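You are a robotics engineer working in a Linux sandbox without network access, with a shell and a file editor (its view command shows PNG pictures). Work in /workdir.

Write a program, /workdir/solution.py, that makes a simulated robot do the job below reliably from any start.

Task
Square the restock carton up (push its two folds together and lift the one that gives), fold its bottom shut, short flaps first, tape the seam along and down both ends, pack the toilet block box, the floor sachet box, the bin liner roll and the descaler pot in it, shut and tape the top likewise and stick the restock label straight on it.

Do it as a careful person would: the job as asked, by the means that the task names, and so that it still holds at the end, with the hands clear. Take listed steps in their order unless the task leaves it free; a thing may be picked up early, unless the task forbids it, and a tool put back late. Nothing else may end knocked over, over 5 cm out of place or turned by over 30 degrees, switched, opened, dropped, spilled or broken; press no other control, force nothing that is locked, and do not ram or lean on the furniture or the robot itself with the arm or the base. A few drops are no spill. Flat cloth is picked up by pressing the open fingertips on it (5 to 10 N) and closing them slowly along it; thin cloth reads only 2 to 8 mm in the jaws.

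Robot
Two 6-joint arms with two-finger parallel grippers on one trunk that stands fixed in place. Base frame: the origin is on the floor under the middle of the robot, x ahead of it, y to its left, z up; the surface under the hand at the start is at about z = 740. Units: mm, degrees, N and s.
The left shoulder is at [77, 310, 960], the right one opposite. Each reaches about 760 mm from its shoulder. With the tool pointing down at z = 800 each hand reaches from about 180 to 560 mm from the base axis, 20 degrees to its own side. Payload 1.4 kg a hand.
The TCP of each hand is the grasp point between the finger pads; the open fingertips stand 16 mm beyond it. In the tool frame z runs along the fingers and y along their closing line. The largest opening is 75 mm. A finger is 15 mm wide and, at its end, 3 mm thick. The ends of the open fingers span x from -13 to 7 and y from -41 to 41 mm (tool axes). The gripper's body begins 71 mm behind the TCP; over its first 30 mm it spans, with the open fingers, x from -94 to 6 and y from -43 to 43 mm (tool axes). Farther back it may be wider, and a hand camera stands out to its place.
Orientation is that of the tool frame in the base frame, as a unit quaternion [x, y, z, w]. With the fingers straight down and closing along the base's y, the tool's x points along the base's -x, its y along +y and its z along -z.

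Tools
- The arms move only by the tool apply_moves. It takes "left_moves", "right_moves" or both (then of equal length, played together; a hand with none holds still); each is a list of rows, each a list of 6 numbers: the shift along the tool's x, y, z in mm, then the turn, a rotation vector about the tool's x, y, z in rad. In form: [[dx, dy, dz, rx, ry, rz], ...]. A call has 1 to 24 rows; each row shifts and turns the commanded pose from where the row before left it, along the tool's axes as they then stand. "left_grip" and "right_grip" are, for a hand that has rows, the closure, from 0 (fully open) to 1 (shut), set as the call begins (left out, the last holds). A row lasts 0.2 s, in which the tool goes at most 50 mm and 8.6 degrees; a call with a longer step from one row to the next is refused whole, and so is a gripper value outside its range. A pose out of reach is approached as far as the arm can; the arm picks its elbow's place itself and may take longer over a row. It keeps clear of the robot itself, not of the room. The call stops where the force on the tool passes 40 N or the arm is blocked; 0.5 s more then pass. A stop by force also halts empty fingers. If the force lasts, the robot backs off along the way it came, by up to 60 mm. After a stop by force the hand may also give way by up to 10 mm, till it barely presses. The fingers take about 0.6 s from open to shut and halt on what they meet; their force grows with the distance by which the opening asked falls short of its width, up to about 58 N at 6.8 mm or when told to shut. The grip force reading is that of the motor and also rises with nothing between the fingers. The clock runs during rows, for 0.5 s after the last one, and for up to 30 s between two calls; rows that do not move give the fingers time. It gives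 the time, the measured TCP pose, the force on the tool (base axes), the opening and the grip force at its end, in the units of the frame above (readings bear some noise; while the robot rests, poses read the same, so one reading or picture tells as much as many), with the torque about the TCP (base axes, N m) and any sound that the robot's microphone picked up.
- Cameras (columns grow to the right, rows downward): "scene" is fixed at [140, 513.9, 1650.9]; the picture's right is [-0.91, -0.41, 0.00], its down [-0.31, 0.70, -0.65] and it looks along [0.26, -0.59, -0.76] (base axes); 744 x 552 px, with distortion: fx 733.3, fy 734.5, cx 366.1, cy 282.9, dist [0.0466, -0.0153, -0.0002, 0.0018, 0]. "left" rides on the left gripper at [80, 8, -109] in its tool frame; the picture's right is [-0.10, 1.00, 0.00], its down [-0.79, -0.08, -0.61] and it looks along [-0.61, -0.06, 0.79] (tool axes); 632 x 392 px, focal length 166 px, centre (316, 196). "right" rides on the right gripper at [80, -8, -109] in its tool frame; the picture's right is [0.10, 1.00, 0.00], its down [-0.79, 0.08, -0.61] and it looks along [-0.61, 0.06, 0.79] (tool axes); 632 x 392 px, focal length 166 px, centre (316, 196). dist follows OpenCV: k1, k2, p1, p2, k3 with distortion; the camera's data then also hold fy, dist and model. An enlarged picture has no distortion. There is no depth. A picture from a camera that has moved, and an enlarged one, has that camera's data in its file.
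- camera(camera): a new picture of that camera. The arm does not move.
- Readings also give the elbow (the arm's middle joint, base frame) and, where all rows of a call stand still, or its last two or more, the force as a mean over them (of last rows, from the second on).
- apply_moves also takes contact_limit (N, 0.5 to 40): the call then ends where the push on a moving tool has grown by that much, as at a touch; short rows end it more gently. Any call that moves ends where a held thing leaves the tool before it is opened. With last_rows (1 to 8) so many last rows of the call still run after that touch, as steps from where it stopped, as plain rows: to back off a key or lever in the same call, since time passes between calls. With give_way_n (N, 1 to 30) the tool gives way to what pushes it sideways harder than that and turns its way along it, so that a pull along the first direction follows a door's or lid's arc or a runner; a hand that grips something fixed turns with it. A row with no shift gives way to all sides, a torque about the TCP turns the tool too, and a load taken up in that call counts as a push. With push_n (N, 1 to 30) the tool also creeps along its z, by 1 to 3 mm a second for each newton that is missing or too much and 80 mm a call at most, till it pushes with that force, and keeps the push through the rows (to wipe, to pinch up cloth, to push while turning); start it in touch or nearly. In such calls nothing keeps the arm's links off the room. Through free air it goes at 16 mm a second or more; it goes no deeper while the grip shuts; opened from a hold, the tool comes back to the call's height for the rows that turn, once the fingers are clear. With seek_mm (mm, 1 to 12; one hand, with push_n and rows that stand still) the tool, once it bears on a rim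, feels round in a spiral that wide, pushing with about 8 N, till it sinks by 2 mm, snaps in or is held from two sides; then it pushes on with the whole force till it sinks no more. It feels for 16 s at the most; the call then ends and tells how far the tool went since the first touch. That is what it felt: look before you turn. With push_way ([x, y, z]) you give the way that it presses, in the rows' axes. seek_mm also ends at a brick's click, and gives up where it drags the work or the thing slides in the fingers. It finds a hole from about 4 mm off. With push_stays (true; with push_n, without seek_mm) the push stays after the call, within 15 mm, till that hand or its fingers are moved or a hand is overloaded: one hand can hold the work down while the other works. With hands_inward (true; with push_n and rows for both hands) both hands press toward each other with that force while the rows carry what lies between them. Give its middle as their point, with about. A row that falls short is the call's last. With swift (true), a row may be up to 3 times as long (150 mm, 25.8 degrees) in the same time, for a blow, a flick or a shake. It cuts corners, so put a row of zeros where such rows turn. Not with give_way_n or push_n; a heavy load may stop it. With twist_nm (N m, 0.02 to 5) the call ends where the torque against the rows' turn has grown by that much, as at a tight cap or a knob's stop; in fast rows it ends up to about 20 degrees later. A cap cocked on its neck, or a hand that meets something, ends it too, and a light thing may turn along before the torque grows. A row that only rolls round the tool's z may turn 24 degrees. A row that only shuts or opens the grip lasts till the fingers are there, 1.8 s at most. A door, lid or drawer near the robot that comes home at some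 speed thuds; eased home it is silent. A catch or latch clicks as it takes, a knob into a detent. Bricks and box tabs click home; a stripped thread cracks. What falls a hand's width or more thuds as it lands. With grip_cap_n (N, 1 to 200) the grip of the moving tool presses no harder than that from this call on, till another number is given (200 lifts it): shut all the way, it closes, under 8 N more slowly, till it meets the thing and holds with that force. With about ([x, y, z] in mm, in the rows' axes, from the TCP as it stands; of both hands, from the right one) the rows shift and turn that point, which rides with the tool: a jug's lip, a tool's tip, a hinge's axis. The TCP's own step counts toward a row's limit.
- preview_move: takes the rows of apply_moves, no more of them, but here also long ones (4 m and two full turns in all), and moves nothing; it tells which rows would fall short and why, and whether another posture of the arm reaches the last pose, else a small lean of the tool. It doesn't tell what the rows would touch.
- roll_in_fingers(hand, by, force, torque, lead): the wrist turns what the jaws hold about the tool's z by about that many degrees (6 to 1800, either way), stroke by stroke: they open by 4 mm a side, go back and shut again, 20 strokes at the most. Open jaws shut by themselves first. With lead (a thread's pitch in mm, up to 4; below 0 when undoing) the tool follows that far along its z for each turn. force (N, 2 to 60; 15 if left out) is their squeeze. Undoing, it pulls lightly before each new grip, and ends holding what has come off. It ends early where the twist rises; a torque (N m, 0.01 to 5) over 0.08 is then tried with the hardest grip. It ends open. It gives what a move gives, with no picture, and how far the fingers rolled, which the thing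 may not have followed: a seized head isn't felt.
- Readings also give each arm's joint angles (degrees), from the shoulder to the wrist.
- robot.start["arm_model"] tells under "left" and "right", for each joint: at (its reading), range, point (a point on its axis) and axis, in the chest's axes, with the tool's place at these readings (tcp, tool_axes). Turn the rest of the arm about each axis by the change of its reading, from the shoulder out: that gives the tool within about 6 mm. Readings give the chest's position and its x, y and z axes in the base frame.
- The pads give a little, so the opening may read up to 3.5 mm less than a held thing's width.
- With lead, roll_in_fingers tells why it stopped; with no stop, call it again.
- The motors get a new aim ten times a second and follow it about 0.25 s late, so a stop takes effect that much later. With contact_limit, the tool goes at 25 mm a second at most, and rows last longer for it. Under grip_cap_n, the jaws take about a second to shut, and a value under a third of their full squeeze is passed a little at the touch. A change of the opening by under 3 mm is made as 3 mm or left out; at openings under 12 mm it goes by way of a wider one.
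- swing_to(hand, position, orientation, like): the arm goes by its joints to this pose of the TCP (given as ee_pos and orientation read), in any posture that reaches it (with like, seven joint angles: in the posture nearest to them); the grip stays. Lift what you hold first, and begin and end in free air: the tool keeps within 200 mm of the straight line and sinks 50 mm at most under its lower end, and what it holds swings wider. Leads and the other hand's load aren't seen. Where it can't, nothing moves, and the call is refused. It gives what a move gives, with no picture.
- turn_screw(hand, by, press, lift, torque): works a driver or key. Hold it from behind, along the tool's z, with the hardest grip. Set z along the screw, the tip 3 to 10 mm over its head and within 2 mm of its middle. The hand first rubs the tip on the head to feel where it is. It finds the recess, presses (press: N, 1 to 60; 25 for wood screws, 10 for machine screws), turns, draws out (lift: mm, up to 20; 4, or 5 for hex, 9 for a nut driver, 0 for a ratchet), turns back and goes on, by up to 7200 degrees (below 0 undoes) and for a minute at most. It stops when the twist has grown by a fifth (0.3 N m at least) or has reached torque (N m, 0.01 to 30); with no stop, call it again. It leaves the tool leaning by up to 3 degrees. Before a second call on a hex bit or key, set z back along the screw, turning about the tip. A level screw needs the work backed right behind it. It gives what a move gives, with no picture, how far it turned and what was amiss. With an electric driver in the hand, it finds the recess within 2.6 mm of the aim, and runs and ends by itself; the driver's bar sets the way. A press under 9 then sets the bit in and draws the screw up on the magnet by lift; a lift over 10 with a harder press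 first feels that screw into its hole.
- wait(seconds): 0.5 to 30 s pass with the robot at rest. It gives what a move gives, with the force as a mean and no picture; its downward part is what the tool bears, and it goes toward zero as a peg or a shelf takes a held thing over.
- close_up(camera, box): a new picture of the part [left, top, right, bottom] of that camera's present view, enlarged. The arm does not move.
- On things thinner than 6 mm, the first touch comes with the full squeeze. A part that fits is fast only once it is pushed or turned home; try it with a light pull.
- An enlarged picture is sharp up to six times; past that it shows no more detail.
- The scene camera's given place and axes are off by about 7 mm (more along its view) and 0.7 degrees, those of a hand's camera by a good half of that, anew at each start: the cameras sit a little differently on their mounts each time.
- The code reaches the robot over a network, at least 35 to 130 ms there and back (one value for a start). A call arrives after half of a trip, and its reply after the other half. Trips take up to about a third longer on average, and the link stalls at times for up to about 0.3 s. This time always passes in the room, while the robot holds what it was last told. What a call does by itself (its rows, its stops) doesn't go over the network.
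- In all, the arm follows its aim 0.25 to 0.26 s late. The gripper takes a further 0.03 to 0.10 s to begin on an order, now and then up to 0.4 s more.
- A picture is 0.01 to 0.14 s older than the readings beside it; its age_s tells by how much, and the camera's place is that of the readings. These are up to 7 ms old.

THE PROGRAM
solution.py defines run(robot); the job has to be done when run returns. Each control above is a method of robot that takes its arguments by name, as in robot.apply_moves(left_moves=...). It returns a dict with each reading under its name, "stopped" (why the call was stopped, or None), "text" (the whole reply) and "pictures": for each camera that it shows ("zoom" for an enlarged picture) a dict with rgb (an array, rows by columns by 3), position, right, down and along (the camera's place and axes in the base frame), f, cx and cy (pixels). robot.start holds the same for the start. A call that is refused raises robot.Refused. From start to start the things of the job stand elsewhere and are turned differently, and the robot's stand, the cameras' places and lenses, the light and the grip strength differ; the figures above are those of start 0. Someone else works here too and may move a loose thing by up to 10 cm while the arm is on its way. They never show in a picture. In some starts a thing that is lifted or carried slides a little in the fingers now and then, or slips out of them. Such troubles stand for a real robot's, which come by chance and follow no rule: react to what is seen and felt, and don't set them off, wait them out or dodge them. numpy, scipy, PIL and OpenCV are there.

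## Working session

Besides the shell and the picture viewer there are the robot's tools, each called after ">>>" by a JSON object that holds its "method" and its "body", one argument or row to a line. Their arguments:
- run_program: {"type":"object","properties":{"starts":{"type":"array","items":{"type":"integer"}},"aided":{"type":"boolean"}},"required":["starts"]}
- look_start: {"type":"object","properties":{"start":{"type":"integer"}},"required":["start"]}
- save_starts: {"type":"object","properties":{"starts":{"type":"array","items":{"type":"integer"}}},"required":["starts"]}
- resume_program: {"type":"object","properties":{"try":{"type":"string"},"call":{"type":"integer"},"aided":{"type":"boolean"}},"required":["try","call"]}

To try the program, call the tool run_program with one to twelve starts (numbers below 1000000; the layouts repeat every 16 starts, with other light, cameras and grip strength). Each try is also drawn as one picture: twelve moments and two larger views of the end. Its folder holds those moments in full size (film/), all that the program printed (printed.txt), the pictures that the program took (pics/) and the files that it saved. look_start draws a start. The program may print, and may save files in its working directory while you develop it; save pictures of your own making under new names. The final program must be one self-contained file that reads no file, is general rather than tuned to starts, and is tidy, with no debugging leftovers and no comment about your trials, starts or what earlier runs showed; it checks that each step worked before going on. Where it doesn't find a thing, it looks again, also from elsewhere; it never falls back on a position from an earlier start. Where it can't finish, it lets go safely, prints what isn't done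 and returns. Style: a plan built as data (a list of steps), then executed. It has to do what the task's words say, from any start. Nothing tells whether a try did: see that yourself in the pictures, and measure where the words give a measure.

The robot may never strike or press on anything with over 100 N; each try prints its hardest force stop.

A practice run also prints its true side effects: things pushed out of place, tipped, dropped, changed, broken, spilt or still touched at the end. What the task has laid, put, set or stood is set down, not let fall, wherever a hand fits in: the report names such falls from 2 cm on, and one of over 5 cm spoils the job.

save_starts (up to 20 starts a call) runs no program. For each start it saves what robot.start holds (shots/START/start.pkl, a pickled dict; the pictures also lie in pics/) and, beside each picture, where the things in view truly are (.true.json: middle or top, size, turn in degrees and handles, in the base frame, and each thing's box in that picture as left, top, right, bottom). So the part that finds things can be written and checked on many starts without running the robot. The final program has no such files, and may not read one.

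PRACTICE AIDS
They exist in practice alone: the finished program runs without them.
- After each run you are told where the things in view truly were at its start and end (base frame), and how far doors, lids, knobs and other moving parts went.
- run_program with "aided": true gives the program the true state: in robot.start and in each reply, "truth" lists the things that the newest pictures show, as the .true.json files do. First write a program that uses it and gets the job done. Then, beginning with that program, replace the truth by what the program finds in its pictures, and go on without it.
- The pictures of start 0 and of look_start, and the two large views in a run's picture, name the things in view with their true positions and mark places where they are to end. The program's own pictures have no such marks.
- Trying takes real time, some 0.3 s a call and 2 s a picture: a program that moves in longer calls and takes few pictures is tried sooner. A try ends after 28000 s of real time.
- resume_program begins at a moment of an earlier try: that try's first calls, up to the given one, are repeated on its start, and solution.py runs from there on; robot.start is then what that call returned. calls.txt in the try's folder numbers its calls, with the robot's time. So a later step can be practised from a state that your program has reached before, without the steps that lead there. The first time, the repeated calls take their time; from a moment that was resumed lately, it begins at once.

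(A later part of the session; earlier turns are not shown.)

```bash
cd /workdir && cat sight.py
```

```text
from core import *
from functools import cached_property
# ---------------------------------------------------------------- pictures and self-calibration

ARM_DOUBT = np.r_[[3.0] * 6, [4] * 3, 3, 2.5, 5, [0.006] * 3]   # joint zeros, fingertips, camera mount
VIEW_DOUBT = np.r_[[0.4] * 3, [0.0025] * 3]                     # play in the joints
SLACK = np.r_[[2.0] * 3, [0.007] * 3]                           # how far a camera may be off after calibration
PICTURE = np.array([632.0, 392.0])
LABEL_HEIGHT = TABLE + 75
MIDWAY = np.array([0.0, 15, 116, 49, 90, 0])                    # a posture in the middle of an arm's space
SURVEY = np.array([(-5, 15, 75, 70, 122, -100), (-25, -5, 82, 74, 115, -100), (-23, -5, 70, 70, 55, -30),
                   (-6, -30, 93, 56, 67, -61), (-15, -40, 138, 42, 43, -77), (-7, -44, 158, -10, 74, -60),
                   (52, -21, 159, 20, 131, -96), (28, 8, 128, 16, 110, -106), (24, 24, 91, 58, 97, -99),
                   (21, 20, 49, 72, 87, 43), (17, -12, 107, 15, 74, 94), (6, 1, 152, 7, 26, 106)], float)


def covered(rays, centres, radii):
    """Which unit rays from a camera meet one of these spheres, given in its frame."""
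    far = np.linalg.norm(centres, axis=1)
    ahead = far > radii + 25
    return (rays @ centres[ahead].T > np.sqrt(far[ahead] ** 2 - radii[ahead] ** 2)).any(-1)


class View:
    """A picture from a hand's camera. It follows the arm's calibration."""

    def __init__(self, picture, arm, arms):
        self.arm, self.read, self.rgb, self.f = arm, arm.read, picture['rgb'], picture['f']
        self.middle = np.array([picture['cx'], picture['cy']]) - 0.5
        given = pose(np.array(picture['position']), axes(picture['along'], picture['right']))
        self.mount = np.linalg.inv(arm.tool(arm.read, true=False)) @ given
        self.open = self.past(arms)

    @property
    def T(self):
        return self.arm.tool(self.read + self.arm.offset) @ self.arm.lens @ self.mount

    def past(self, arms):
        """Mask of the pixels that no part of the robot covers."""
        height, width = self.rgb.shape[:2]
        rays = unit(self.rays(np.dstack(np.meshgrid(np.arange(2, width, 4), np.arange(2, height, 4)))))
        robot = np.zeros(rays.shape[:2], bool)
        for arm in arms:
            centres, radii = arm.spheres(arm.q, arm.hand())
            robot |= covered(rays, place(np.linalg.inv(self.T), centres), radii + (4 if arm is self.arm else 20))
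        robot = ndimage.binary_dilation(robot, iterations=2)
        return cv2.resize(np.uint8(~robot), (width, height), interpolation=cv2.INTER_NEAREST)

    def rays(self, pixels):
        return np.concatenate([(pixels - self.middle) / self.f, np.ones_like(pixels[..., :1])], -1)

    def pixels(self, points, frame=np.eye(4)):
        """Where points, given in one frame or in each of many, show in the picture."""
        lens = np.array([[self.f, 0, self.middle[0]], [0, self.f, self.middle[1]], [0, 0, 1]])
        P = np.float32(lens @ np.linalg.inv(self.T)[:3] @ frame)
        rays = np.float32(points) @ np.swapaxes(P[..., :3], -1, -2) + P[..., None, :, 3]
        return (rays[..., :2] / rays[..., 2:].clip(1e-3)).clip(-999, 9999)

    @cached_property
    def colours(self):
        """For each pixel, the number of the likeliest colour."""
        tint = tints(cv2.GaussianBlur(self.rgb, (3, 3), 0.7)) - np.float32(self.arm.tint)
        odd = [(((tint - c[:3]) / c[3:]) ** 2).sum(-1) for c in np.float32(list(COLOURS.values()))]
        return np.uint8(np.argmin(odd + [np.full_like(odd[0], 14)], axis=0))

    @cached_property
    def edges(self):
        """For each pixel, the cosine and sine of twice the angle across an edge, scaled by how marked that is."""
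        logs = cv2.GaussianBlur(np.log(self.rgb + np.float32(12)), (0, 0), 0.6)
        x, y = (cv2.Sobel(logs, -1, *way, scale=0.125) for way in ((1, 0), (0, 1)))
        strength = (x * x + y * y).sum(-1, keepdims=True)
        around = cv2.GaussianBlur(strength, (0, 0), 1.5)[..., None]
        return np.dstack([(x * x - y * y).sum(-1), (2 * x * y).sum(-1)]) / (0.4 * strength + around + 0.0015)

    def grain(self, blur):
        return cv2.GaussianBlur(self.edges, (0, 0), blur + 0.3) * np.hypot(1, blur / 1.2)

    def drape(self, surface, *layers):
        """Layers of this picture as they lie on a grid of points."""
        where = self.pixels(surface)
        return [cv2.remap(layer, where, None, cv2.INTER_LINEAR) for layer in layers]


def surfaces():
    """Grids of points near which print can be expected: just over the table, and on a slope behind it."""
    x, y = np.mgrid[860:200:-1.2, 480:-560:-1.2]
    yield np.dstack([x, y, 0 * x + TABLE + 35])
    rise, turn = np.mgrid[380:0:-1.2, 40:-110:-0.1]
    yield level(turn) * (690 + 0.48 * rise[..., None]) + UP * (TABLE + 0.88 * rise[..., None])


def features(view, surface):
    """Pixels, rough places and descriptors of the marks that a view shows when draped over a surface."""
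    grey, known = view.drape(surface, cv2.cvtColor(view.rgb, cv2.COLOR_RGB2GRAY), view.open)
    keys, looks = cv2.SIFT_create(1200, contrastThreshold=0.02).detectAndCompute(grey, cv2.erode(known, np.ones((9, 9))))
    if len(keys) < 8:
        return np.zeros((0, 2)), np.zeros((0, 3)), np.zeros((0, 128))
    cells = np.array([key.pt[::-1] for key in keys]).T
    places = np.stack([ndimage.map_coordinates(surface[..., k], cells, order=1) for k in range(3)], -1)
    return view.pixels(places), places, np.sqrt(looks / looks.sum(1, keepdims=True))


def matches(one, other):
    """Pairs of features that look alike and agree, plane by plane, with a homography."""
    if not len(one[0]) or not len(other[0]):
        return
    alike = one[2] @ other[2].T * (spatial.distance.cdist(one[1], other[1]) < 160)
    second, first = -np.sort(-alike, axis=1)[:, 1::-1].T
    b = alike.argmax(1)
    a = np.flatnonzero((1 - first < 0.52 * (1 - second)) & (alike.argmax(0)[b] == np.arange(len(b))))
    while len(a) >= 7:
        agree = cv2.findHomography(one[0][a], other[0][b[a]], cv2.RANSAC, 2.0)[1].ravel() > 0
        if agree.sum() < 7:
            break
        yield from zip(a[agree], b[a[agree]])
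        a = a[~agree]


def sightings(views):
    """For each sighting of a mark that three views or more show: view, mark and pixel; and the marks' rough places."""
    found, pairs = [], []
    for surface in surfaces():
        batch = [features(view, surface) for view in views]
        firsts = sum(len(f[0]) for f in found) + np.cumsum([0] + [len(f[0]) for f in batch])
        pairs += [(firsts[i] + a, firsts[k] + b) for i in range(len(views)) for k in range(i)
                  for a, b in matches(batch[i], batch[k])]
        found += batch
    if len(pairs) < 300:
        raise Failed('too few marks are in view to calibrate the arms')
    pixels, places = (np.concatenate([f[k] for f in found]) for k in (0, 1))
    seen_in = np.concatenate([np.full(len(f[0]), k % len(views)) for k, f in enumerate(found)])
    links = sparse.coo_matrix((np.ones(len(pairs)), np.transpose(pairs)), (len(pixels),) * 2)
    marks = sparse.csgraph.connected_components(links, directed=False)[1]
    kept = np.bincount(marks)[marks] >= 3
    _, first, marks = np.unique(marks[kept], return_index=True, return_inverse=True)
    return seen_in[kept], marks, pixels[kept], places[kept][first]


def calibrate(arms, views):
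    """Find each arm's joint zeros, shoulder place and camera mount, so that all views agree on where the
    marks in them lie (bundle adjustment). Returns the median miss in pixels."""
    seen_in, marks, pixels, places = sightings(views)
    owner = np.array([arms.index(view.arm) for view in views])
    reads, mounts, middles, focals = (np.array([getattr(view, name) for view in views])
                                      for name in ('read', 'mount', 'middle', 'f'))

    def base(arm, errors):
        return errors[..., 6:9] + (arm.tool(MIDWAY, False) - arm.tool(MIDWAY + errors[..., :6], False))[..., :3, 3]

    def cameras(own):
        errors = own[:, :15] * ARM_DOUBT
        tools = np.array([shifted(arm.tool(reads + errors[:, :6], False), base(arm, errors)) for arm in arms])
        T = tools[owner, np.arange(len(views))] @ motion(errors[:, 9:]) @ mounts @ motion(own[:, 15:] * VIEW_DOUBT)
        return np.linalg.inv(T)[seen_in]

    def misses(T, moved):
        local = (T[:, :3, :3] @ (places + 500 * moved)[marks, :, None])[..., 0] + T[:, :3, 3]
        return middles[seen_in] + focals[seen_in, None] * local[:, :2] / local[:, 2:].clip(30) - pixels

    of_view = np.c_[15 * owner[:, None] + np.arange(15), 30 + np.arange(6 * len(views)).reshape(-1, 6)]
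    of_mark = 30 + 6 * len(views) + np.arange(places.size).reshape(-1, 3)
    columns = np.repeat(np.c_[of_view[seen_in], of_mark[marks]], 2, axis=0)
    x = np.zeros(of_mark.max() + 1)
    for scale in np.r_[np.geomspace(40, 0.7, 10), [0.7] * 6]:
        own, moved = x[of_view], x[of_mark]
        T = cameras(own)
        miss = misses(T, moved)
        nudged = [misses(cameras(own + e), moved) for e in 1e-4 * np.eye(21)] + [misses(T, moved + e) for e in 1e-4 * np.eye(3)]
        weight = 1 / np.sqrt(scale ** 2 + (miss ** 2).sum(1, keepdims=True))
        slopes = np.stack([(n - miss) * weight / 1e-4 for n in nudged], -1)
        J = sparse.csr_matrix((slopes.ravel(), columns.ravel(), np.arange(len(columns) + 1) * 24), (len(columns), len(x)))
        order = np.arange(len(x))[::-1]
        normal = (J.T @ J + sparse.identity(len(x))).tocsc()[order][:, order]
        x -= sparse.linalg.spsolve(normal, (J.T @ (miss * weight).ravel() + x * (np.arange(len(x)) < of_mark.min()))[order], permc_spec='NATURAL')[order]
    heights = (places + 500 * x[of_mark])[:, 2]
    trials = LABEL_HEIGHT + np.arange(-22, 22, 0.25)
    label = trials[np.exp(-(heights[:, None] - trials) ** 2 / 3).sum(0).argmax()]
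    for arm, errors in zip(arms, x[:30].reshape(2, 15) * ARM_DOUBT):
        arm.offset, arm.base, arm.lens = errors[:6], base(arm, errors) + UP * (LABEL_HEIGHT - label), motion(errors[9:])
    return np.median(np.linalg.norm(miss, axis=1))


# ---------------------------------------------------------------- finding things

COLOURS = {  # log of red/green, blue/green and brightness, less the table's; then their spreads
    'table': (0, 0, 0, 0.02, 0.05, 0.3), 'card': (0.06, -0.01, -0.3, 0.03, 0.06, 0.45),
    'white': (-0.15, 0.29, 0.3, 0.07, 0.12, 0.3), 'dark': (-0.13, 0.26, -0.9, 0.1, 0.15, 0.35),
    'blue': (-0.45, 0.9, -0.3, 0.25, 0.3, 0.5), 'green': (-0.7, -0.1, -0.3, 0.25, 0.2, 0.5),
    'yellow': (0.06, -1.2, -0.3, 0.07, 0.4, 0.4), 'red': (0.87, 0.15, -0.5, 0.2, 0.15, 0.4),
    'orange': (0.26, -0.42, -0.35, 0.07, 0.15, 0.4)}


def tints(rgb):
    return np.log(rgb + np.float32(6)) @ np.float32([[1, 0, 1 / 3], [-1, -1, 1 / 3], [0, 1, 1 / 3]])


def table_tint(views):
    """The table's colour as one camera renders it."""
    x, y = np.mgrid[300:660:8.0, -500:300:8.0]
    layers = [view.drape(np.dstack([x, y, 0 * x + TABLE]), view.rgb, view.open) for view in views]
    seen = tints(np.concatenate([rgb[known > 0] for rgb, known in layers]))
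    seen = seen[(np.abs(seen - np.median(seen, 0)) < (0.1, 0.08, 0.5)).all(1)]
    return np.median(seen[seen[:, 0] - seen[:, 2] / 8 < np.percentile(seen[:, 0] - seen[:, 2] / 8, 60)], 0)


def rectangle(x0, x1, y0, y1, z):
    return np.array([(x0, y0, z), (x1, y0, z), (x1, y1, z), (x0, y1, z), (x0, y0, z)], float)


def circle(x, y, radius, z):
    return np.array([x, y, z]) + radius * level(np.arange(0, 361, 20))


def filled(outline):
    """Points spread over the inside of a closed outline."""
    rim = dotted(outline, np.linalg.norm(np.diff(outline, axis=0), axis=1).sum() / 14)[0]
    middle = outline[1:].mean(0)
    return middle + np.r_[0.88 * (rim - middle), 0.5 * (rim[::2] - middle)]


def dotted(line, apart):
    """Points along a line of straight pieces, and its direction at each."""
    counts = np.maximum(np.linalg.norm(np.diff(line, axis=0), axis=1) / apart, 1).round().astype(int)
    points = [np.linspace(a, b, 2 * n + 1)[1::2] for a, b, n in zip(line, line[1:], counts)]
    return np.concatenate(points), np.repeat(unit(np.diff(line, axis=0)), counts, axis=0)


def sample(layer, where):
    return cv2.remap(layer, where, None, cv2.INTER_NEAREST if layer.dtype == np.uint8 else cv2.INTER_LINEAR)


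def alignment(edges, ways):
    """How well the edges found in a picture run along these directions."""
    x, y = np.moveaxis(ways, -1, 0)
    return ((y * y - x * x) * edges[..., 0] - 2 * x * y * edges[..., 1]) / (x * x + y * y + 1e-3)


def hidden(eye, points, blocks):
    """Which points lie behind a block, seen from the eye."""
    behind = np.zeros(len(points), bool)
    for centre, R, half in blocks:
        start, way = (eye - centre) @ R, (points - eye) @ R + 1e-9
        walls = np.array([(side * (half - 0.6) - start) / way for side in (-1, 1)])
        enter, leave = walls.min(0).max(1), walls.max(0).min(1)
        behind |= (enter < leave) & (enter < 1) & (leave > 0)
    return behind


class Model:
    """What a thing looks like, in its own frame: lines that show as edges, coloured points, and blocks that hide."""

    def __init__(self, lines, paint, blocks=()):
        self.radius = np.linalg.norm(np.concatenate(lines)[:, :2], axis=1).max()
        self.edges, self.ways = map(np.concatenate, zip(*[dotted(line, self.radius / 9) for line in lines]))
        self.spots = np.concatenate([points for _, points in paint])
        self.colours = np.concatenate([[list(COLOURS).index(colour)] * len(points) for colour, points in paint])
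        self.blocks = blocks

    def in_sight(self, points, view, T, others):
        eye = view.T[:3, 3]
        return np.flatnonzero(~hidden(place(np.linalg.inv(T), eye), points, self.blocks) & ~hidden(eye, place(T, points), others))

    def agreement(self, poses, views, blur, others, most):
        """For each pose, the shares of the colours and of the edges that the views bear out. Each view may have its own poses."""
        sums, random = np.zeros((2, 2, poses.shape[-3])), np.random.default_rng(0)
        for view, own in zip(views, np.broadcast_to(poses, (len(views), *poses.shape[-3:]))):
            middle = own[len(own) // 2]
            ray = view.T[:3, 3] - middle[:3, 3]
            scale = view.f / np.linalg.norm(ray)
            for kind, points in enumerate((self.spots, self.edges)):
                picks = random.permutation(self.in_sight(points, view, middle, others))[:most]
                if not len(picks):
                    continue
                where = view.pixels(points[picks], own)
                known = sample(view.open, where)
                if kind:
                    match = alignment(sample(view.grain(blur * scale), where), view.pixels(points[picks] + self.ways[picks], own) - where)
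                else:
                    match = sample(view.colours, where) == self.colours[picks]
                counts = np.array([(match * known).sum(1), 0.8 * known.sum(1) + 0.2 * len(picks) / len(views)])
                sums[kind] += min(scale, 1.5) * unit(ray)[2] * counts / len(picks)
        return 0.8 * sums[:, 0] / sums[:, 1].clip(1e-6)

    def moved(self, T, x, y, turn):
        """Poses off T in the table's plane; the turn is counted in mm at the rim."""
        return pose(T[:3, 3] + np.c_[x, y, 0 * x], spin(UP, np.degrees(turn / self.radius)) @ T[:3, :3])

    def polish(self, views, T, others):
        """Draw the lines onto the nearest edges, allowing each camera to be a little off. Returns the pose and its shares."""
        x, trials = np.zeros(3 + 6 * len(views)), np.r_[np.zeros((1, 9)), np.eye(9) * 0.2]
        doubt, across = np.r_[[20.0] * 3, np.ones(6 * len(views))], np.linspace(-2.5, 2.5, 31)[:, None]
        picks = [self.in_sight(self.edges, view, T, others) for view in views]
        for mm in np.geomspace(4, 0.8, 14):
            normal, pull, seen = np.diag(doubt ** -2), -x / doubt ** 2, []
            for k, view in enumerate(views):
                own = np.r_[0:3, 3 + 6 * k:9 + 6 * k]
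                near, points = x[own] + trials, self.edges[picks[k]]
                poses = view.T @ motion(near[:, 3:] * SLACK) @ np.linalg.inv(view.T) @ self.moved(T, *near[:, :3].T)
                seen.append(poses[:1])
                if not len(points):
                    continue
                where = view.pixels(points, poses)
                ways = unit(view.pixels(points + self.ways[picks[k]], poses[0]) - where[0] + 1e-4)
                side = ways[:, ::-1] * [1, -1] * (0.8 + mm * view.f / np.linalg.norm(place(T, points) - view.T[:3, 3], axis=1))[:, None]
                probes = np.float32(where[0] + across[..., None] * side)
                votes = alignment(sample(view.edges, probes), ways).clip(0) ** 2 * sample(view.open, probes) * np.exp(-across ** 2 / 2)
                weights = 0.3 * votes.sum(0) / (votes.sum(0) + 0.5)
                slopes = ((where[1:] - where[0]) * side).sum(-1) / (side ** 2).sum(-1) / 0.2
                normal[np.ix_(own, own)] += slopes * weights @ slopes.T
                pull[own] += slopes * weights @ ((votes * across).sum(0) / (votes.sum(0) + 1e-6))
            x += np.linalg.solve(normal, pull)
        return self.moved(T, *x[:3, None])[0], self.agreement(np.array(seen), views, 0.6, others, 400)[:, 0]

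    def fit(self, views, guess, reach, swing, others=()):
        """The pose within `reach` mm and `swing` degrees of the guess that best fits the views, its shares and its merit."""
        def search(T, mm, counts, most):
            poses = self.moved(T, *grid(*[np.arange(-n, n + 1) * mm for n in counts]))
            parts = [poses[k::len(poses) // 8000 + 1] for k in range(len(poses) // 8000 + 1)]
            poses, shares = np.concatenate(parts), np.concatenate([self.agreement(part, views, 0.55 * mm, others, most).T for part in parts])
            ranks = np.argsort(-merit(poses, shares))[:4000]
            return poses[ranks], shares[ranks]

        def merit(poses, shares):
            taken = clearance(poses[..., None, :3, 3], 0, others) < 0
            return shares.sum(-1) - taken - 0.02 * (((poses[..., :2, 3] - guess[:2, 3]) / reach) ** 2).sum(-1)

        first = np.clip(self.radius / 5, 8, 16)
        counts = np.ceil(np.r_[np.broadcast_to(reach, 2), np.radians(swing) * self.radius] / first)
        poses, found = search(guess, first, counts, 24 if counts[:2].prod() > 100 else 80)[0], []
        while len(poses) and len(found) < 7:
            near, shares = poses, None
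            poses = poses[np.abs(place(poses, self.edges[::9]) - place(poses[0], self.edges[::9])).max((1, 2)) > 1.6 * first]
            for mm in np.geomspace(first / 2, 0.4 if len(views) > 8 else 2, 5 if len(views) > 8 else 3):
                near, shares = search(near[0], mm, (2, 2, 2 if swing else 0), 300)
            found.append((near[0], shares[0]) if len(views) > 8 else self.polish(views, near[0], others))
        return max([(T, shares, merit(T, shares)) for T, shares in found], key=lambda fit: fit[2])


class Sight(Rig):
    """The robot with its hand cameras."""

    def snap(self, arm, box=(0, 0, *PICTURE)):
        reply = self.take(self.robot.close_up(camera=arm.name, box=[int(side) for side in box]))
        return View(reply['pictures']['zoom'], arm, self.arms)

    def survey(self):
        """Picture the table from many postures, high over it, and calibrate the arms by these views."""
        views = []
        for q in SURVEY:
            tracks = {arm: arm.tool(np.linspace(arm.joints(arm.aim)[0], q, 13)[1:]) for arm in self.arms}
            self.move(tracks, width=dict.fromkeys(self.arms, 0), mm=45, deg=8)
            self.take(self.robot.wait(seconds=0.5))
            views += [self.snap(arm) for arm in self.arms]
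        if calibrate(self.arms, views) > 0.8:
            raise Failed('the pictures do not agree on where the arms are')
        for arm in self.arms:
            own = [view for view in views if view.arm is arm]
            arm.aim, arm.tint = arm.tool(arm.joints(arm.sent, true=False)[0] + arm.offset - arm.lead), table_tint(own)
            arm.eye, arm.focal = arm.lens @ own[0].mount, own[0].f
        return views

    def glance(self, points, margin=25, arms=None):
        """Enlarged views of some points, from each hand camera that has most of them in sight as it stands."""
        views = []
        for arm in arms or self.arms:
            local = place(np.linalg.inv(arm.now @ arm.eye), points)
            pixels = PICTURE / 2 + arm.focal * local[:, :2] / local[:, 2:].clip(1)
            inside = (np.abs(pixels / PICTURE - 0.5) < 0.5).all(1)
            far = np.median(local[:, 2])
            if inside.mean() > 0.4 and far < 650:
                low, high = pixels[inside].min(0), pixels[inside].max(0)
                size = PICTURE * np.clip(((high - low + 2 * margin * arm.focal / far) / PICTURE).max(), 0.2, 1)
                corner = np.clip((low + high - size) / 2, 0, PICTURE - size)
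                views.append(self.snap(arm, np.r_[corner, corner + size]))
        return views

    def lookout(self, arm, points, far, obstacles, avoid=()):
        """A pose from which the arm's camera has a steep and whole view of some points, unlike those to avoid.
        Returns it with its line of sight and its score."""
        aside, ahead, k = grid([-0.4, 0, 0.4], [-0.3, -0.1], np.flatnonzero(STANCES[:, 2, 2] < -0.4)[::2])
        rays = (STANCES[k] @ unit(np.c_[ahead, aside, 0 * aside + 1])[..., None])[..., 0]
        steep = (rays[:, 2] < -0.6) & (rays[:, 2] > -0.95)
        for ray in avoid:
            steep &= rays @ ray < 0.9
        rays, middle, other, hand = rays[steep], points.mean(0), self.other(arm).body(berth=55), arm.hand()
        poses = pose(middle - far * rays, STANCES[k[steep]], arm.eye[:3, 3])
        scores = arm.rate(poses[:, None], [[*TRUNK, other, *obstacles]], hand).clip(None, 1.2)
        local = place(np.linalg.inv(poses @ arm.eye), points[::len(points) // 24 + 1])
        seen = (np.abs(arm.focal * local[..., :2]) < 0.46 * PICTURE * local[..., 2:]).all(-1)
        seen &= ~covered(unit(local), place(np.linalg.inv(arm.eye), hand[:, :3]), hand[:, 3] + 8)
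        sight = middle - np.linspace(0.25, 0.9, 5)[:, None] * far * rays[:, None]
        scores = np.where(scores > 0.4, scores + 3 * seen.mean(1) + clearance(sight, 0, [other]).clip(None, 60) / 60, -9)
        scores -= np.linalg.norm((arm.joints(poses)[0] - arm.q) * SWEEP, axis=1) / 500
        return poses[scores.argmax()], rays[scores.argmax()], scores.max()
```

```bash
cd /workdir && cat carton.py
```

```text
from sight import *
from typing import Callable, NamedTuple
# ---------------------------------------------------------------- the carton
LONG, WIDE, FLAP, BOARD, TOP = 240.0, 170.0, 85.0, 4.0, 53.0
INSIDE = -44.0
UPRIGHT, ON_FLAPS = TABLE + TOP, TABLE + 136      # heights of its middle
STATION = np.array([445, -130])     # where both arms work best on it
FOLDING, TAPING, TURNING, PACKING = 75, 112, 80, 77      # its seam's turns from the line to the right shoulder
LABEL_PLACE = pose([0, 20, TOP + 3], spin(UP, 180))
STRAIGHT, SHUT, SPREAD = (0, 0, 0, 0), (90, 90, 90, 90), -14
TABLE_TOP = np.array([325.0, 600.0])
RIM = (46.5, 46.5, 51.0, 51.0)      # creases of the flaps, from the middle of the walls


class Form(NamedTuple):
    """How the opened carton is folded. Flap angles (0 straight, 90 shut) go in the order +x, -x, +y, -y."""
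    upper: tuple = STRAIGHT
    lower: tuple = STRAIGHT
    corner: float = 90
    taped: bool = False


def carton(T, form):
    """The opened carton as blocks. T lies in its middle, x along the seam, z toward the upper flaps."""
    blocks = []
    for k, out in enumerate(level(np.array([form.corner - 90, form.corner + 90, 90, -90]))):
        middle = (-1) ** k * (level(0) * LONG if k < 2 else level(form.corner) * WIDE) / 2
        length = WIDE if k < 2 else LONG
        blocks.append(block(T @ pose(middle, axes(UP, out)), (BOARD, length + BOARD, 2 * RIM[k])))
        for way, angle in ((UP, form.upper[k]), (-UP, form.lower[k])):
            along = cos(angle) * way - sin(angle) * out
            frame = pose(middle + way * RIM[k], axes(along, cos(angle) * out + sin(angle) * way))
            blocks.append(block(T @ frame, (BOARD, length - 6, FLAP), UP * FLAP / 2))
    return blocks


def flap_frame(k, angle):
    """Frame on the crease of an upper flap, in the carton's axes: z up the flap, x out of its outer face."""
    out = level([0, 180, 90, -90][k])
    return pose(out * (LONG, WIDE)[k // 2] / 2 + UP * RIM[k], axes(UP, out)) @ pose(NONE, spin([0, -1, 0], angle))


def carton_model(T, form):
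    """The look of the opened carton, lying or standing on the table as T says."""
    blocks, lines, paint = carton(np.eye(4), form), [], []
    bends = np.transpose([STRAIGHT, form.upper, form.lower]).ravel()
    for k, (centre, R, (x, y, z)) in enumerate(blocks):
        inner, outer = (centre + rectangle(-y, y, -z, z, side * x)[:, [2, 0, 1]] @ R.T for side in (-1, 1))
        lines += [outer if bends[k] > 20 else outer[1:], inner[1:]] if k % 3 else [outer[1:3], outer[3:], inner[1:3]]
        paint += [('card', filled(face)[::2]) for face in ((outer, inner) if k % 3 == 1 else (outer,))]
    x, y = grid(*[np.arange(-210, 211, 35)] * 2)
    ground = place(np.linalg.inv(T), np.c_[T[0, 3] + x, T[1, 3] + y, 0 * x + TABLE])
    paint.append(('table', ground[clearance(ground[:, None], 0, blocks) < 110][::2]))
    if form.taped:
        paint = [(colour, points[(np.abs(points[:, 1]) > 30) | (points[:, 2] < -20)]) for colour, points in paint]
        lines, paint = lines + [TAPE], paint + [('orange', filled(TAPE))]
    return Model(lines, paint, blocks)


def flap_angles(views, T, form, others):
    """The angles at which the upper flaps show best, near those that they are thought to have."""
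    upper, blocks = list(form.upper), carton(T, form)
    for k in np.flatnonzero(np.array(form.upper) < 85):
        angles = upper[k] + np.arange(-12, 13, 1.5)
        flaps = [carton(T, form._replace(upper=[angle] * 4))[3 * k + 1] for angle in angles]
        poses, (x, y, z) = np.array([pose(centre, R) for centre, R, _ in flaps]), flaps[0][2]
        faces = [rectangle(-y, y, -z, z, side * x)[1:, [2, 0, 1]] for side in (-1, 1)]
        model = Model(faces, [('card', np.zeros((1, 3)))], [block(np.eye(4), 2 * flaps[0][2])])
        shares = model.agreement(poses, views, 1.5, others + blocks[:3 * k + 1] + blocks[3 * k + 2:], 99)[1]
        upper[k] = angles[np.argmax(shares - np.abs(angles - upper[k]) / 150)]
    return tuple(upper)


def fit_carton(views, guess, form, reach, swing, others):
    """Pose, shares, merit and form of the opened carton."""
    T, before, merit = carton_model(guess, form).fit(views, guess, reach, swing, others)
    for _ in range(2):
        form = form._replace(upper=flap_angles(views, T, form, others))
        T, shares = carton_model(T, form).polish(views, T, others)
    return T, shares, merit + sum(shares - before), form


TAPE = rectangle(-122, 122, -24, 24, TOP + 0.5)
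FLOOR = block(pose([500, 0, TABLE - 500]), (3000, 3000, 1000))
GUN = np.array([(0, 0, c, 12) for c in (-17, 0, 17)] + [(-12, 22, c, 7) for c in (-20, 20)]
               + [(a, b, c, 14) for a, b in ((-25, 8), (-50, 14)) for c in (-15, 15)]
               + [(-105 + 25 * cos(t), 59 + 25 * sin(t), 0, 33) for t in range(0, 360, 60)]
               + [(a, 33.5, 0, 18) for a in (-175, -200, -225, -255, -280)], float)
HANDLE = np.array([-235, 33.5, 0])
GUN_MIDDLE = np.array([-130, 45, 0])


def gun_grip(along, lean, flip):
    """The tool on the handle, in the gun's frame (x to the roller, y to the roll's side); flip 1 has the camera ahead."""
    return pose([along, HANDLE[1], 0], axes([sin(lean), 0, -cos(lean)], [flip, 0, 0]))


TAPING_GRIP = gun_grip(-195, 12, 1)


def gun_pose(box, x, z, gam, cant=0):
    x, z, gam = np.asarray(x, float), np.asarray(z) + TOP, np.asarray(gam, float)
    R = spin(UP, cant) @ spin([0, 1, 0], gam) @ np.array([[1, 0, 0], [0, 0, 1.], [0, -1, 0]])
    return box @ pose(np.stack([x, 0 * gam, z], -1), R)


class Good(NamedTuple):
    size: tuple
    colour: str
    slot: tuple         # its place in the carton
    turns: tuple        # the ways in which it may lie there


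GOODS = {'toilet block box': Good((100, 52, 40), 'blue', (53, -47), (0, 180)),
         'floor sachet box': Good((85, 48, 36), 'green', (-57, -47), (-10, 0, 10, 170, 180, 190)),
         'bin liner roll': Good((120, 44, 36), 'yellow', (43, 21), (0, 180)),
         'descaler pot': Good((52, 52, 41), 'red', (-62, 22), tuple(range(0, 360, 20)))}


class Load(NamedTuple):
    balls: np.ndarray   # spheres that fill it
    width: float        # between the jaws
    squeeze: float
    weight: float
    middle: np.ndarray


def balls(length, width, height):
    x, y = grid(np.linspace(-1, 1, 4) * (length - height) / 2, np.array([-1, 1]) * (width - height) / 2)
    return np.c_[x, y, 0 * x, 0 * x + height / 2]


LOADS = {'tape gun': Load(GUN, 22, 200, 4.2, GUN_MIDDLE),
         **{name: Load(balls(*good.size), good.size[1], 25, 1.0, NONE) for name, good in GOODS.items()}}


def packet(good):
    """A printed box with a coloured stripe along one side of its top."""
    (x, y, z), colour = np.array(good.size) / 2, good.colour
    sides = np.array([[(a, b, z), (a, b, -z)] for a in (-x, x) for b in (-y, y)])
    return Model([rectangle(-x, x, -y, y, z), rectangle(-x, x, y - 15, y, z), rectangle(-x, x, -y, y, -z), *sides],
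                 [(colour, filled(rectangle(-x, x, y - 15, y, z))), ('white', filled(rectangle(-x, x, -y, y - 15, z)))],
                 [block(np.eye(4), good.size)])


def slanted(outline):
    return outline @ spin([1, 0, 0], 54).T


FOLD_A, FOLD_B, FOLD_C = 120.0, -120.0, -290.0      # along the flat carton: left fold, hinge under it, right fold
LABEL, FEEDER = rectangle(-45.5, 45.5, -57, 57, 0), rectangle(-59, 59, -33, 85, -1)
LEAFLET = slanted(rectangle(-210, 210, -164, 164, 0))
MODELS = {
    'toilet block box': packet(GOODS['toilet block box']),
    'floor sachet box': packet(GOODS['floor sachet box']),
    'bin liner roll': Model([rectangle(-59, 59, -22, 22, 0), *[np.array([(x, -14, 13), (x, 0, 18), (x, 14, 13)]) for x in (-30, 30)]],
                            [('yellow', filled(rectangle(-30, 30, -18, 18, 10))),
                             *[('dark', filled(rectangle(x, x + 28, -18, 18, 10))[::2]) for x in (-60, 32)]]),
    'descaler pot': Model([circle(0, 0, 26, 20.5)], [('red', filled(circle(0, 0, 26, 20.5))), ('red', filled(circle(0, 0, 26, 17)))]),
    'label': Model([LABEL, FEEDER[1:]], [('white', filled(LABEL)), ('dark', dotted(FEEDER[1:] * 0.92, 16)[0])]),
    'tape gun': Model([circle(-105, 59, 54, 24), circle(-105, 59, 37, 26), rectangle(-295, -175, 22.5, 44.5, 16), circle(0, 0, 12, 27)],
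                      [('red', filled(circle(-105, 59, 37, 26))), ('orange', circle(-105, 59, 46, 24)),
                       ('red', filled(rectangle(-295, -175, 22.5, 44.5, 16))), ('dark', circle(0, 0, 6, 27)[::3])]),
    'flat carton': Model([rectangle(FOLD_C, -53, -136, 136, 10), rectangle(-47, FOLD_A, -131.5, 131.5, 8)],
                         [('card', filled(rectangle(FOLD_C, FOLD_A, -134, 134, 8))),
                          ('table', dotted(rectangle(FOLD_C - 18, FOLD_A + 18, -152, 152, 0), 70)[0])]),
    'stuck label': Model([LABEL], [('white', filled(LABEL))]),
    'table': Model([rectangle(-325, 325, -600, 600, 0)], [('table', dotted(rectangle(-300, 300, -570, 570, 0), 90)[0])]),
    'leaflet': Model([LEAFLET], [('white', dotted(LEAFLET * 0.95, 50)[0]), ('table', dotted(LEAFLET[:2] - [0, 25, 0], 50)[0])])}

SOLIDS = {  # size, centre and slant of the blocks that fill each thing
    **{name: [(good.size, NONE, 0)] for name, good in GOODS.items()},
    'label': [((120, 118, 75), (0, 26, -38.5), 0), ((91, 26, 1), (0, -45, -1), 0)],
    'tape gun': [((104, 66, 50), (-105, 59, -4), 0), ((66, 104, 50), (-105, 59, -4), 0),
                 ((125, 24, 44), (-235, 33.5, -7), 0), ((64, 40, 54), (-20, 8, -2), 0)],
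    'flat carton': [((410, 270, 9), (-85, 0, 2), 0)],
    'leaflet': [((424, 332, 60), (0, 0, -31), 54)],
    'table': [((100, 3000, 2000), (385, 0, 0), 0)]}
SEARCH = {  # where a thing is sought at first: middle, heading, and how far off each may be
    'table': ((580, -260, TABLE), -15, (160, 200), 40),
    'leaflet': ((680, -300, TABLE + 132.6), -100, (240, 280), 50),
    'label': ((660, 50, LABEL_HEIGHT), -100, (180, 260), 80),
    'tape gun': ((500, -600, TABLE + 29), 0, (330, 220), 70),
    'flat carton': ((440, -150, TABLE + 2), 85, (180, 220), 70),
    **{name: ((460, 130, TABLE + good.size[2] / 2), 0, (280, 300), 180) for name, good in GOODS.items()}}
```

```bash
cd /workdir && sed -n 1,260p scene.py
```

```text
from carton import *
from contextlib import contextmanager, suppress


class Scene(Sight):
    """The robot with what it knows of the things on the table."""

    def __init__(self, robot):
        super().__init__(robot)
        self.at, self.packed, self.homes, self.lost = {}, {}, {}, set()
        self.station = self.held = self.label = self.flat = None
        self.form, self.maybe, self.attempt, self.slips = Form(), [], 0, 0     # maybe: other poses and forms that the carton may be in

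    @property
    def box(self):
        return self.at['carton']

    @box.setter
    def box(self, T):
        self.at['carton'] = T

    @property
    def gun_home(self):
        return self.homes.get('tape gun', self.at.get('tape gun'))

    def reform(self, **changes):
        self.form = self.form._replace(**changes)

    def room(self, *but):
        """The table and all things on it but the opened carton and those named, as obstacles."""
        return [FLOOR] + [block(T @ pose(NONE, spin([1, 0, 0], slant)), size, centre) for name, T in self.at.items()
                          if name not in but for size, centre, slant in SOLIDS.get(name, ())]

    @contextmanager
    def without(self, *names):
        """Plan as if these things were not on the table."""
        aside = {name: self.at.pop(name) for name in names if name in self.at}
        try:
            yield
        finally:
            self.at.update(aside)

    def shape(self, T=None, **changes):
        """The opened carton as obstacles, as it is or elsewhere and otherwise."""
        return carton(self.box if T is None else T, self.form._replace(**changes)) if 'carton' in self.at else []

    def model(self, name, T, form):
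        return carton_model(T, form) if name == 'carton' else MODELS[name]

    def locate(self, name, views, reach, swing):
        """Fit a thing to the views, near where it is thought to be; False if they do not bear it out.
        The best fit of a narrow search has to be the better, as the thing may be elsewhere."""
        others, guesses = self.room(name)[1:], [(self.at[name], self.form)]
        if name == 'carton':
            guesses = [(T, form._replace(corner=corner)) for T, form in guesses + self.maybe
                       for corner in ((90,) if form.corner == 90 else np.arange(86, form.corner - 7 - np.max(reach) / 4, -6).clip(50)[-5:])]
        else:
            others += self.shape()
        fits = [(*self.model(name, T, form).fit(views, T, reach, swing * (name != 'descaler pot'), others), form) for T, form in guesses]
        T, (colours, edges), _, form = max(fits, key=lambda fit: fit[2])
        self.sighted(name, views, T, np.r_[colours, edges])
        sure = 0.45 if name in GOODS else 0.3 if name != 'carton' else 0.21 if T[2, 2] > 0.5 else 0.26
        good = colours > (0.55 if name in GOODS else 0.35) and edges > (sure if np.max(reach) < 100 else 0.15 + sure / 8)
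        if good:
            self.at[name], self.form, self.maybe = T, form, self.maybe * (name != 'carton')
        return good

    def outline(self, name):
        return place(self.at[name], self.model(name, self.at[name], self.form).edges[::3])

    def look(self, name, reach=30, swing=12, arms=None):
        """Bring a camera to a thing and find it; if need be from other sides and farther afield. Returns the views."""
        rays, views = [], []
        for wider in ((120, 30), (130, 45), (170, 90), (0, 0)):
            points = self.outline(name)
            far = 150 + 0.55 * np.ptp(points, axis=0).max() + 0.5 * reach
            plans = {arm: self.lookout(arm, points, far, self.room() + self.shape(), rays) for arm in arms or self.arms}
            arm = max(plans, key=lambda arm: plans[arm][2])
            if plans[arm][2] > -5:
                rays.append(plans[arm][1])
                self.reach(arm, plans[arm][0])
            views = views[-2:] + self.glance(points, reach)
            if views and self.locate(name, views, reach, swing):
                return views
            reach, swing = np.maximum((reach, swing), wider)
        raise Failed(f'the {name} is not to be found')

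    def confirm(self, name, arms=None):
        """Glance at a thing from where the hands are; if that leaves a doubt, go and look, and come back.
        Returns the small motion by which the thing is off its former place."""
        before, points, aims = self.at[name], self.outline(name), {arm: arm.aim for arm in self.arms}
        views = self.glance(points, arms=arms)
        if not (views and self.locate(name, views, 14, 6)):
            self.look(name, 110, 30, arms)
            if np.linalg.norm(place(self.at[name] @ np.linalg.inv(before), points) - points, axis=1).mean() > 18:
                raise Failed(f'the {name} was not where it had been')
            for arm, aim in aims.items():
                if not np.allclose(arm.aim, aim):
                    self.reach(arm, aim)
        return self.at[name] @ np.linalg.inv(before)

    @staticmethod
    def shows(views, points, colour):
        """The share of this colour among the points, as far as the views have them in sight."""
        hits = known = 0
        for view in views:
            where = view.pixels(points)[None]
            sighted = cv2.remap(view.open, where, None, cv2.INTER_NEAREST) > 0
            hits += (sighted & (cv2.remap(view.colours, where, None, cv2.INTER_NEAREST) == list(COLOURS).index(colour))).sum()
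            known += sighted.sum()
        return hits / max(known, len(points) / 4)

    def take_stock(self):
        """Calibrate the arms and find all things."""
        self.at = {}
        views = self.survey()
        for name, (middle, turn, reach, swing) in SEARCH.items():
            self.at[name] = pose(np.array(middle), spin(UP, turn))
            if not self.locate(name, views[::2] if name in GOODS else views, reach, swing):
                self.look(name, max(reach), swing)

    def best(self, arm, tracks, obstacles, hand, what, liking=0):
        """The track with the most room, of candidates (N, K, 4, 4) with a list of obstacles for each moment."""
        scores = arm.rate(tracks, [[*TRUNK, *self.room(), *more] for more in obstacles], hand)
        k = np.argmax(np.where(scores > 0, scores + liking, scores - 9))
        self.note(what, arm.name, 'score', scores[k], 'room', arm.joints(tracks[k])[1].min().round(), 'z', tracks[k, 0, :3, 2].round(1))
        if scores[k] <= 0:
            raise Failed(f'the {arm.name} hand cannot reach to {what}')
        return tracks[k]

    def stroke(self, arm, points, obstacles, hand, what, liking=0):
        track, score = arm.stroke(points, [[*TRUNK, *self.room(), *more] for more in obstacles], hand, liking)
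        self.note(what, arm.name, 'score', score, 'z', track[0, :3, 2].round(1), track[-1, :3, 2].round(1))
        if score <= 0:
            raise Failed(f'the {arm.name} hand cannot reach to {what}')
        return track

    def reach(self, arm, goal, width=None):
        self.travel(arm, goal, self.room() + self.shape(), width)

    def gather(self, goals, widths):
        """Bring both hands to their poses, the left one first."""
        if clearance(*self.right.spheres(self.right.q, self.right.hand()), [self.left.body(goals[0])]) < 60:
            self.park(self.right)
        for arm, goal, width in zip(self.arms, goals, widths):
            self.reach(arm, goal, width)

    def withdraw(self, arm, want=35):
        """Draw a hand back and up from what it is close to."""
        ways = unit([way for way in np.transpose(grid([-1, 0, 1], [-1, 0, 1], [0, 1, 3])) if way.any()])
        turns = np.r_[[np.eye(3)], spin(np.r_[np.eye(3), -np.eye(3)], np.full(6, 4))]
        obstacles, track = [*TRUNK, *self.room(), *self.shape(), self.other(arm).body()], [arm.aim]
        for _ in range(14):
            poses = pose(track[-1][:3, 3] + 18 * ways[:, None], turns @ track[-1][:3, :3]).reshape(-1, 4, 4)
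            q, room = arm.joints(poses)
            gaps = arm.gap(q, arm.hand(), obstacles)
            merit = gaps + 3 * (room - 8).clip(None, 0) + np.repeat(7 * ways @ (UP - track[-1][:3, 2]), len(turns))
            track.append(poses[np.argmax(merit + np.tile(np.eye(len(turns))[0], len(ways)) * 2)])
            if gaps[merit.argmax()] > want:
                break
        self.go(arm, track[1:], push=NONE, mm=18)

    def park(self, arm):
        if arm.side * arm.tip[1] < 380 or arm.tip[2] < 950:
            self.reach(arm, pose([300, 450 * arm.side, 1000], leaning(20 * arm.side, 15, 0)))

    def clear(self):
        """Park both hands; the one first that is not held in by the other."""
        try:
            self.park(self.left)
        except Failed:
            self.park(self.right)
            self.park(self.left)
        self.park(self.right)

    def settle(self, arm, point):
        """Make up for the joints' friction, till the tool's working point is at this place."""
        for _ in range(2):
            miss = point - arm.working
            if np.abs(miss).max() > 0.8:
                self.go(arm, shifted(arm.aim, miss.clip(-6, 6)))

    def pinch(self, arm):
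        self.go(arm, arm.aim, width=0)
        if not 1 < arm.width < 7:
            raise Failed('the flap is not in the jaws')

    def inside(self, points):
        """How far points lie inside the table's edges."""
        return (TABLE_TOP - np.abs(place(np.linalg.inv(self.at['table']), points)[..., :2])).min(-1)

    def facing(self, spot, height, turn):
        """The upright carton at a spot, its seam turned this far from the line to the right shoulder."""
        return pose([*spot[:2], height], spin(UP, heading(spot[:2] - np.array([60, -300])) + turn))


class Carrying(Scene):
    """Picking things up and setting them down."""

    @staticmethod
    def grips(name):
        """Poses of the tool, in a thing's frame, in which the jaws take it by its sides, and how handy they are."""
        if name == 'tape gun':
            lean, flip = grid(np.arange(15, 51, 7), [1, -1])
            return np.array([gun_grip(-200, *pair) for pair in zip(lean, flip)]), -lean / 300
        length, width, height = GOODS[name].size
        offsets, turns = (np.linspace(-1, 1, 5), [0, 180]) if length > width else ([0], np.arange(0, 360, 20))
        cants = [-20, 0, 20] if name == 'bin liner roll' else [0]
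        along, lean, cant, turn = grid(np.multiply(offsets, 0.35 * (length - width)), np.arange(-48, 49, 8), cants, turns)
        points = np.c_[along, 0 * along, height / 2 - 12 + np.abs(cant) / 10]
        R = spin(UP, turn) @ spin([1, 0, 0], cant) @ leaning(0, lean, 0)
        return pose(points, R), -np.abs(along) / 80 - np.abs(lean) / 300 - np.abs(cant) / 100

    def on_table(self, arm, name, spots, grips, more=()):
        """Scores of coming down on a thing at these spots in these grips."""
        down = (spots[:, None] @ grips).reshape(-1, 4, 4)
        return arm.rate(np.stack([shifted(down, 60 * UP), down], 1), [[*TRUNK, *self.room(name), *(more or self.shape())]] * 2,
                        arm.hand(LOADS[name].width + 22)).reshape(len(spots), -1)

    def free_spots(self, name, xs, ys, turns, keep_out):
        """Poses in which a thing could lie on the table, clear of all else."""
        x, y, turn = grid(xs, ys, turns)
        spots = pose(np.c_[x, y, 0 * x + self.at[name][2, 3]], spin(UP, turn))[np.hypot(x - 60, np.abs(y) - 300) < 660]
        balls = LOADS[name].balls
        body = place(spots, balls[:, :3])
        clear = clearance(body, balls[:, 3], self.room(name)[1:] + self.shape()) > 28
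        return spots[clear & (clearance(body, balls[:, 3], keep_out) > 5) & ((self.inside(body) - balls[:, 3]).min(1) > 10)]

    def transfer(self, name, spots, worth, arms):
        """The best way to bring a thing to one of these spots: its score, the arm, the grip and the spot."""
        grips, liking = self.grips(name)
        order = np.argsort(-worth)[:80]
        ways = [(-1, None, None, None)]
        for arm in arms if len(spots) else ():
            picks = self.on_table(arm, name, self.at[name][None], grips)[0]
            ks = np.argsort(-picks.clip(None, 1) - liking)[:24]
            both = np.minimum(self.on_table(arm, name, spots[order], grips[ks]), picks[ks]).clip(None, 1)
            least = np.minimum(both, worth[order, None])
            i, k = np.unravel_index(np.argmax(least + (both + worth[order, None]) / 4 + liking[ks]), both.shape)
            ways.append((least[i, k], arm, grips[ks[k]], spots[order[i]]))
        return max(ways, key=lambda way: way[0])

    def fetch(self, name, arm, grip):
        """Take a thing and lift it."""
        load = LOADS[name]
        self.reach(arm, shifted(self.at[name] @ grip, 65 * UP), min(load.width + 34, 75))
        self.confirm(name, [arm])
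        down = self.at[name] @ grip
        self.homes.setdefault(name, self.at[name])
        self.go(arm, [shifted(down, 45 * UP), down], width=min(load.width + 24, 75), mm=12)
        if arm.tip[2] > place(down, TIP)[2] + 14:
            raise Failed(f'the jaws do not get down round the {name}')
        self.go(arm, down, width=0, grip_cap_n=load.squeeze)
        self.watch('gripped', 400, self.at[name][:3, 3])
        if abs(arm.width - load.width + 2) > 6:
            self.go(arm, down, width=min(load.width + 24, 75), grip_cap_n=200)
            raise Failed(f'the {name} is not in the jaws')
        inside = np.linalg.inv(grip)
        arm.held, arm.weight = np.c_[place(inside, load.balls[:, :3]), load.balls[:, 3]], (load.weight, place(inside, load.middle))
        self.held = name, arm, grip, self.at.pop(name)
```

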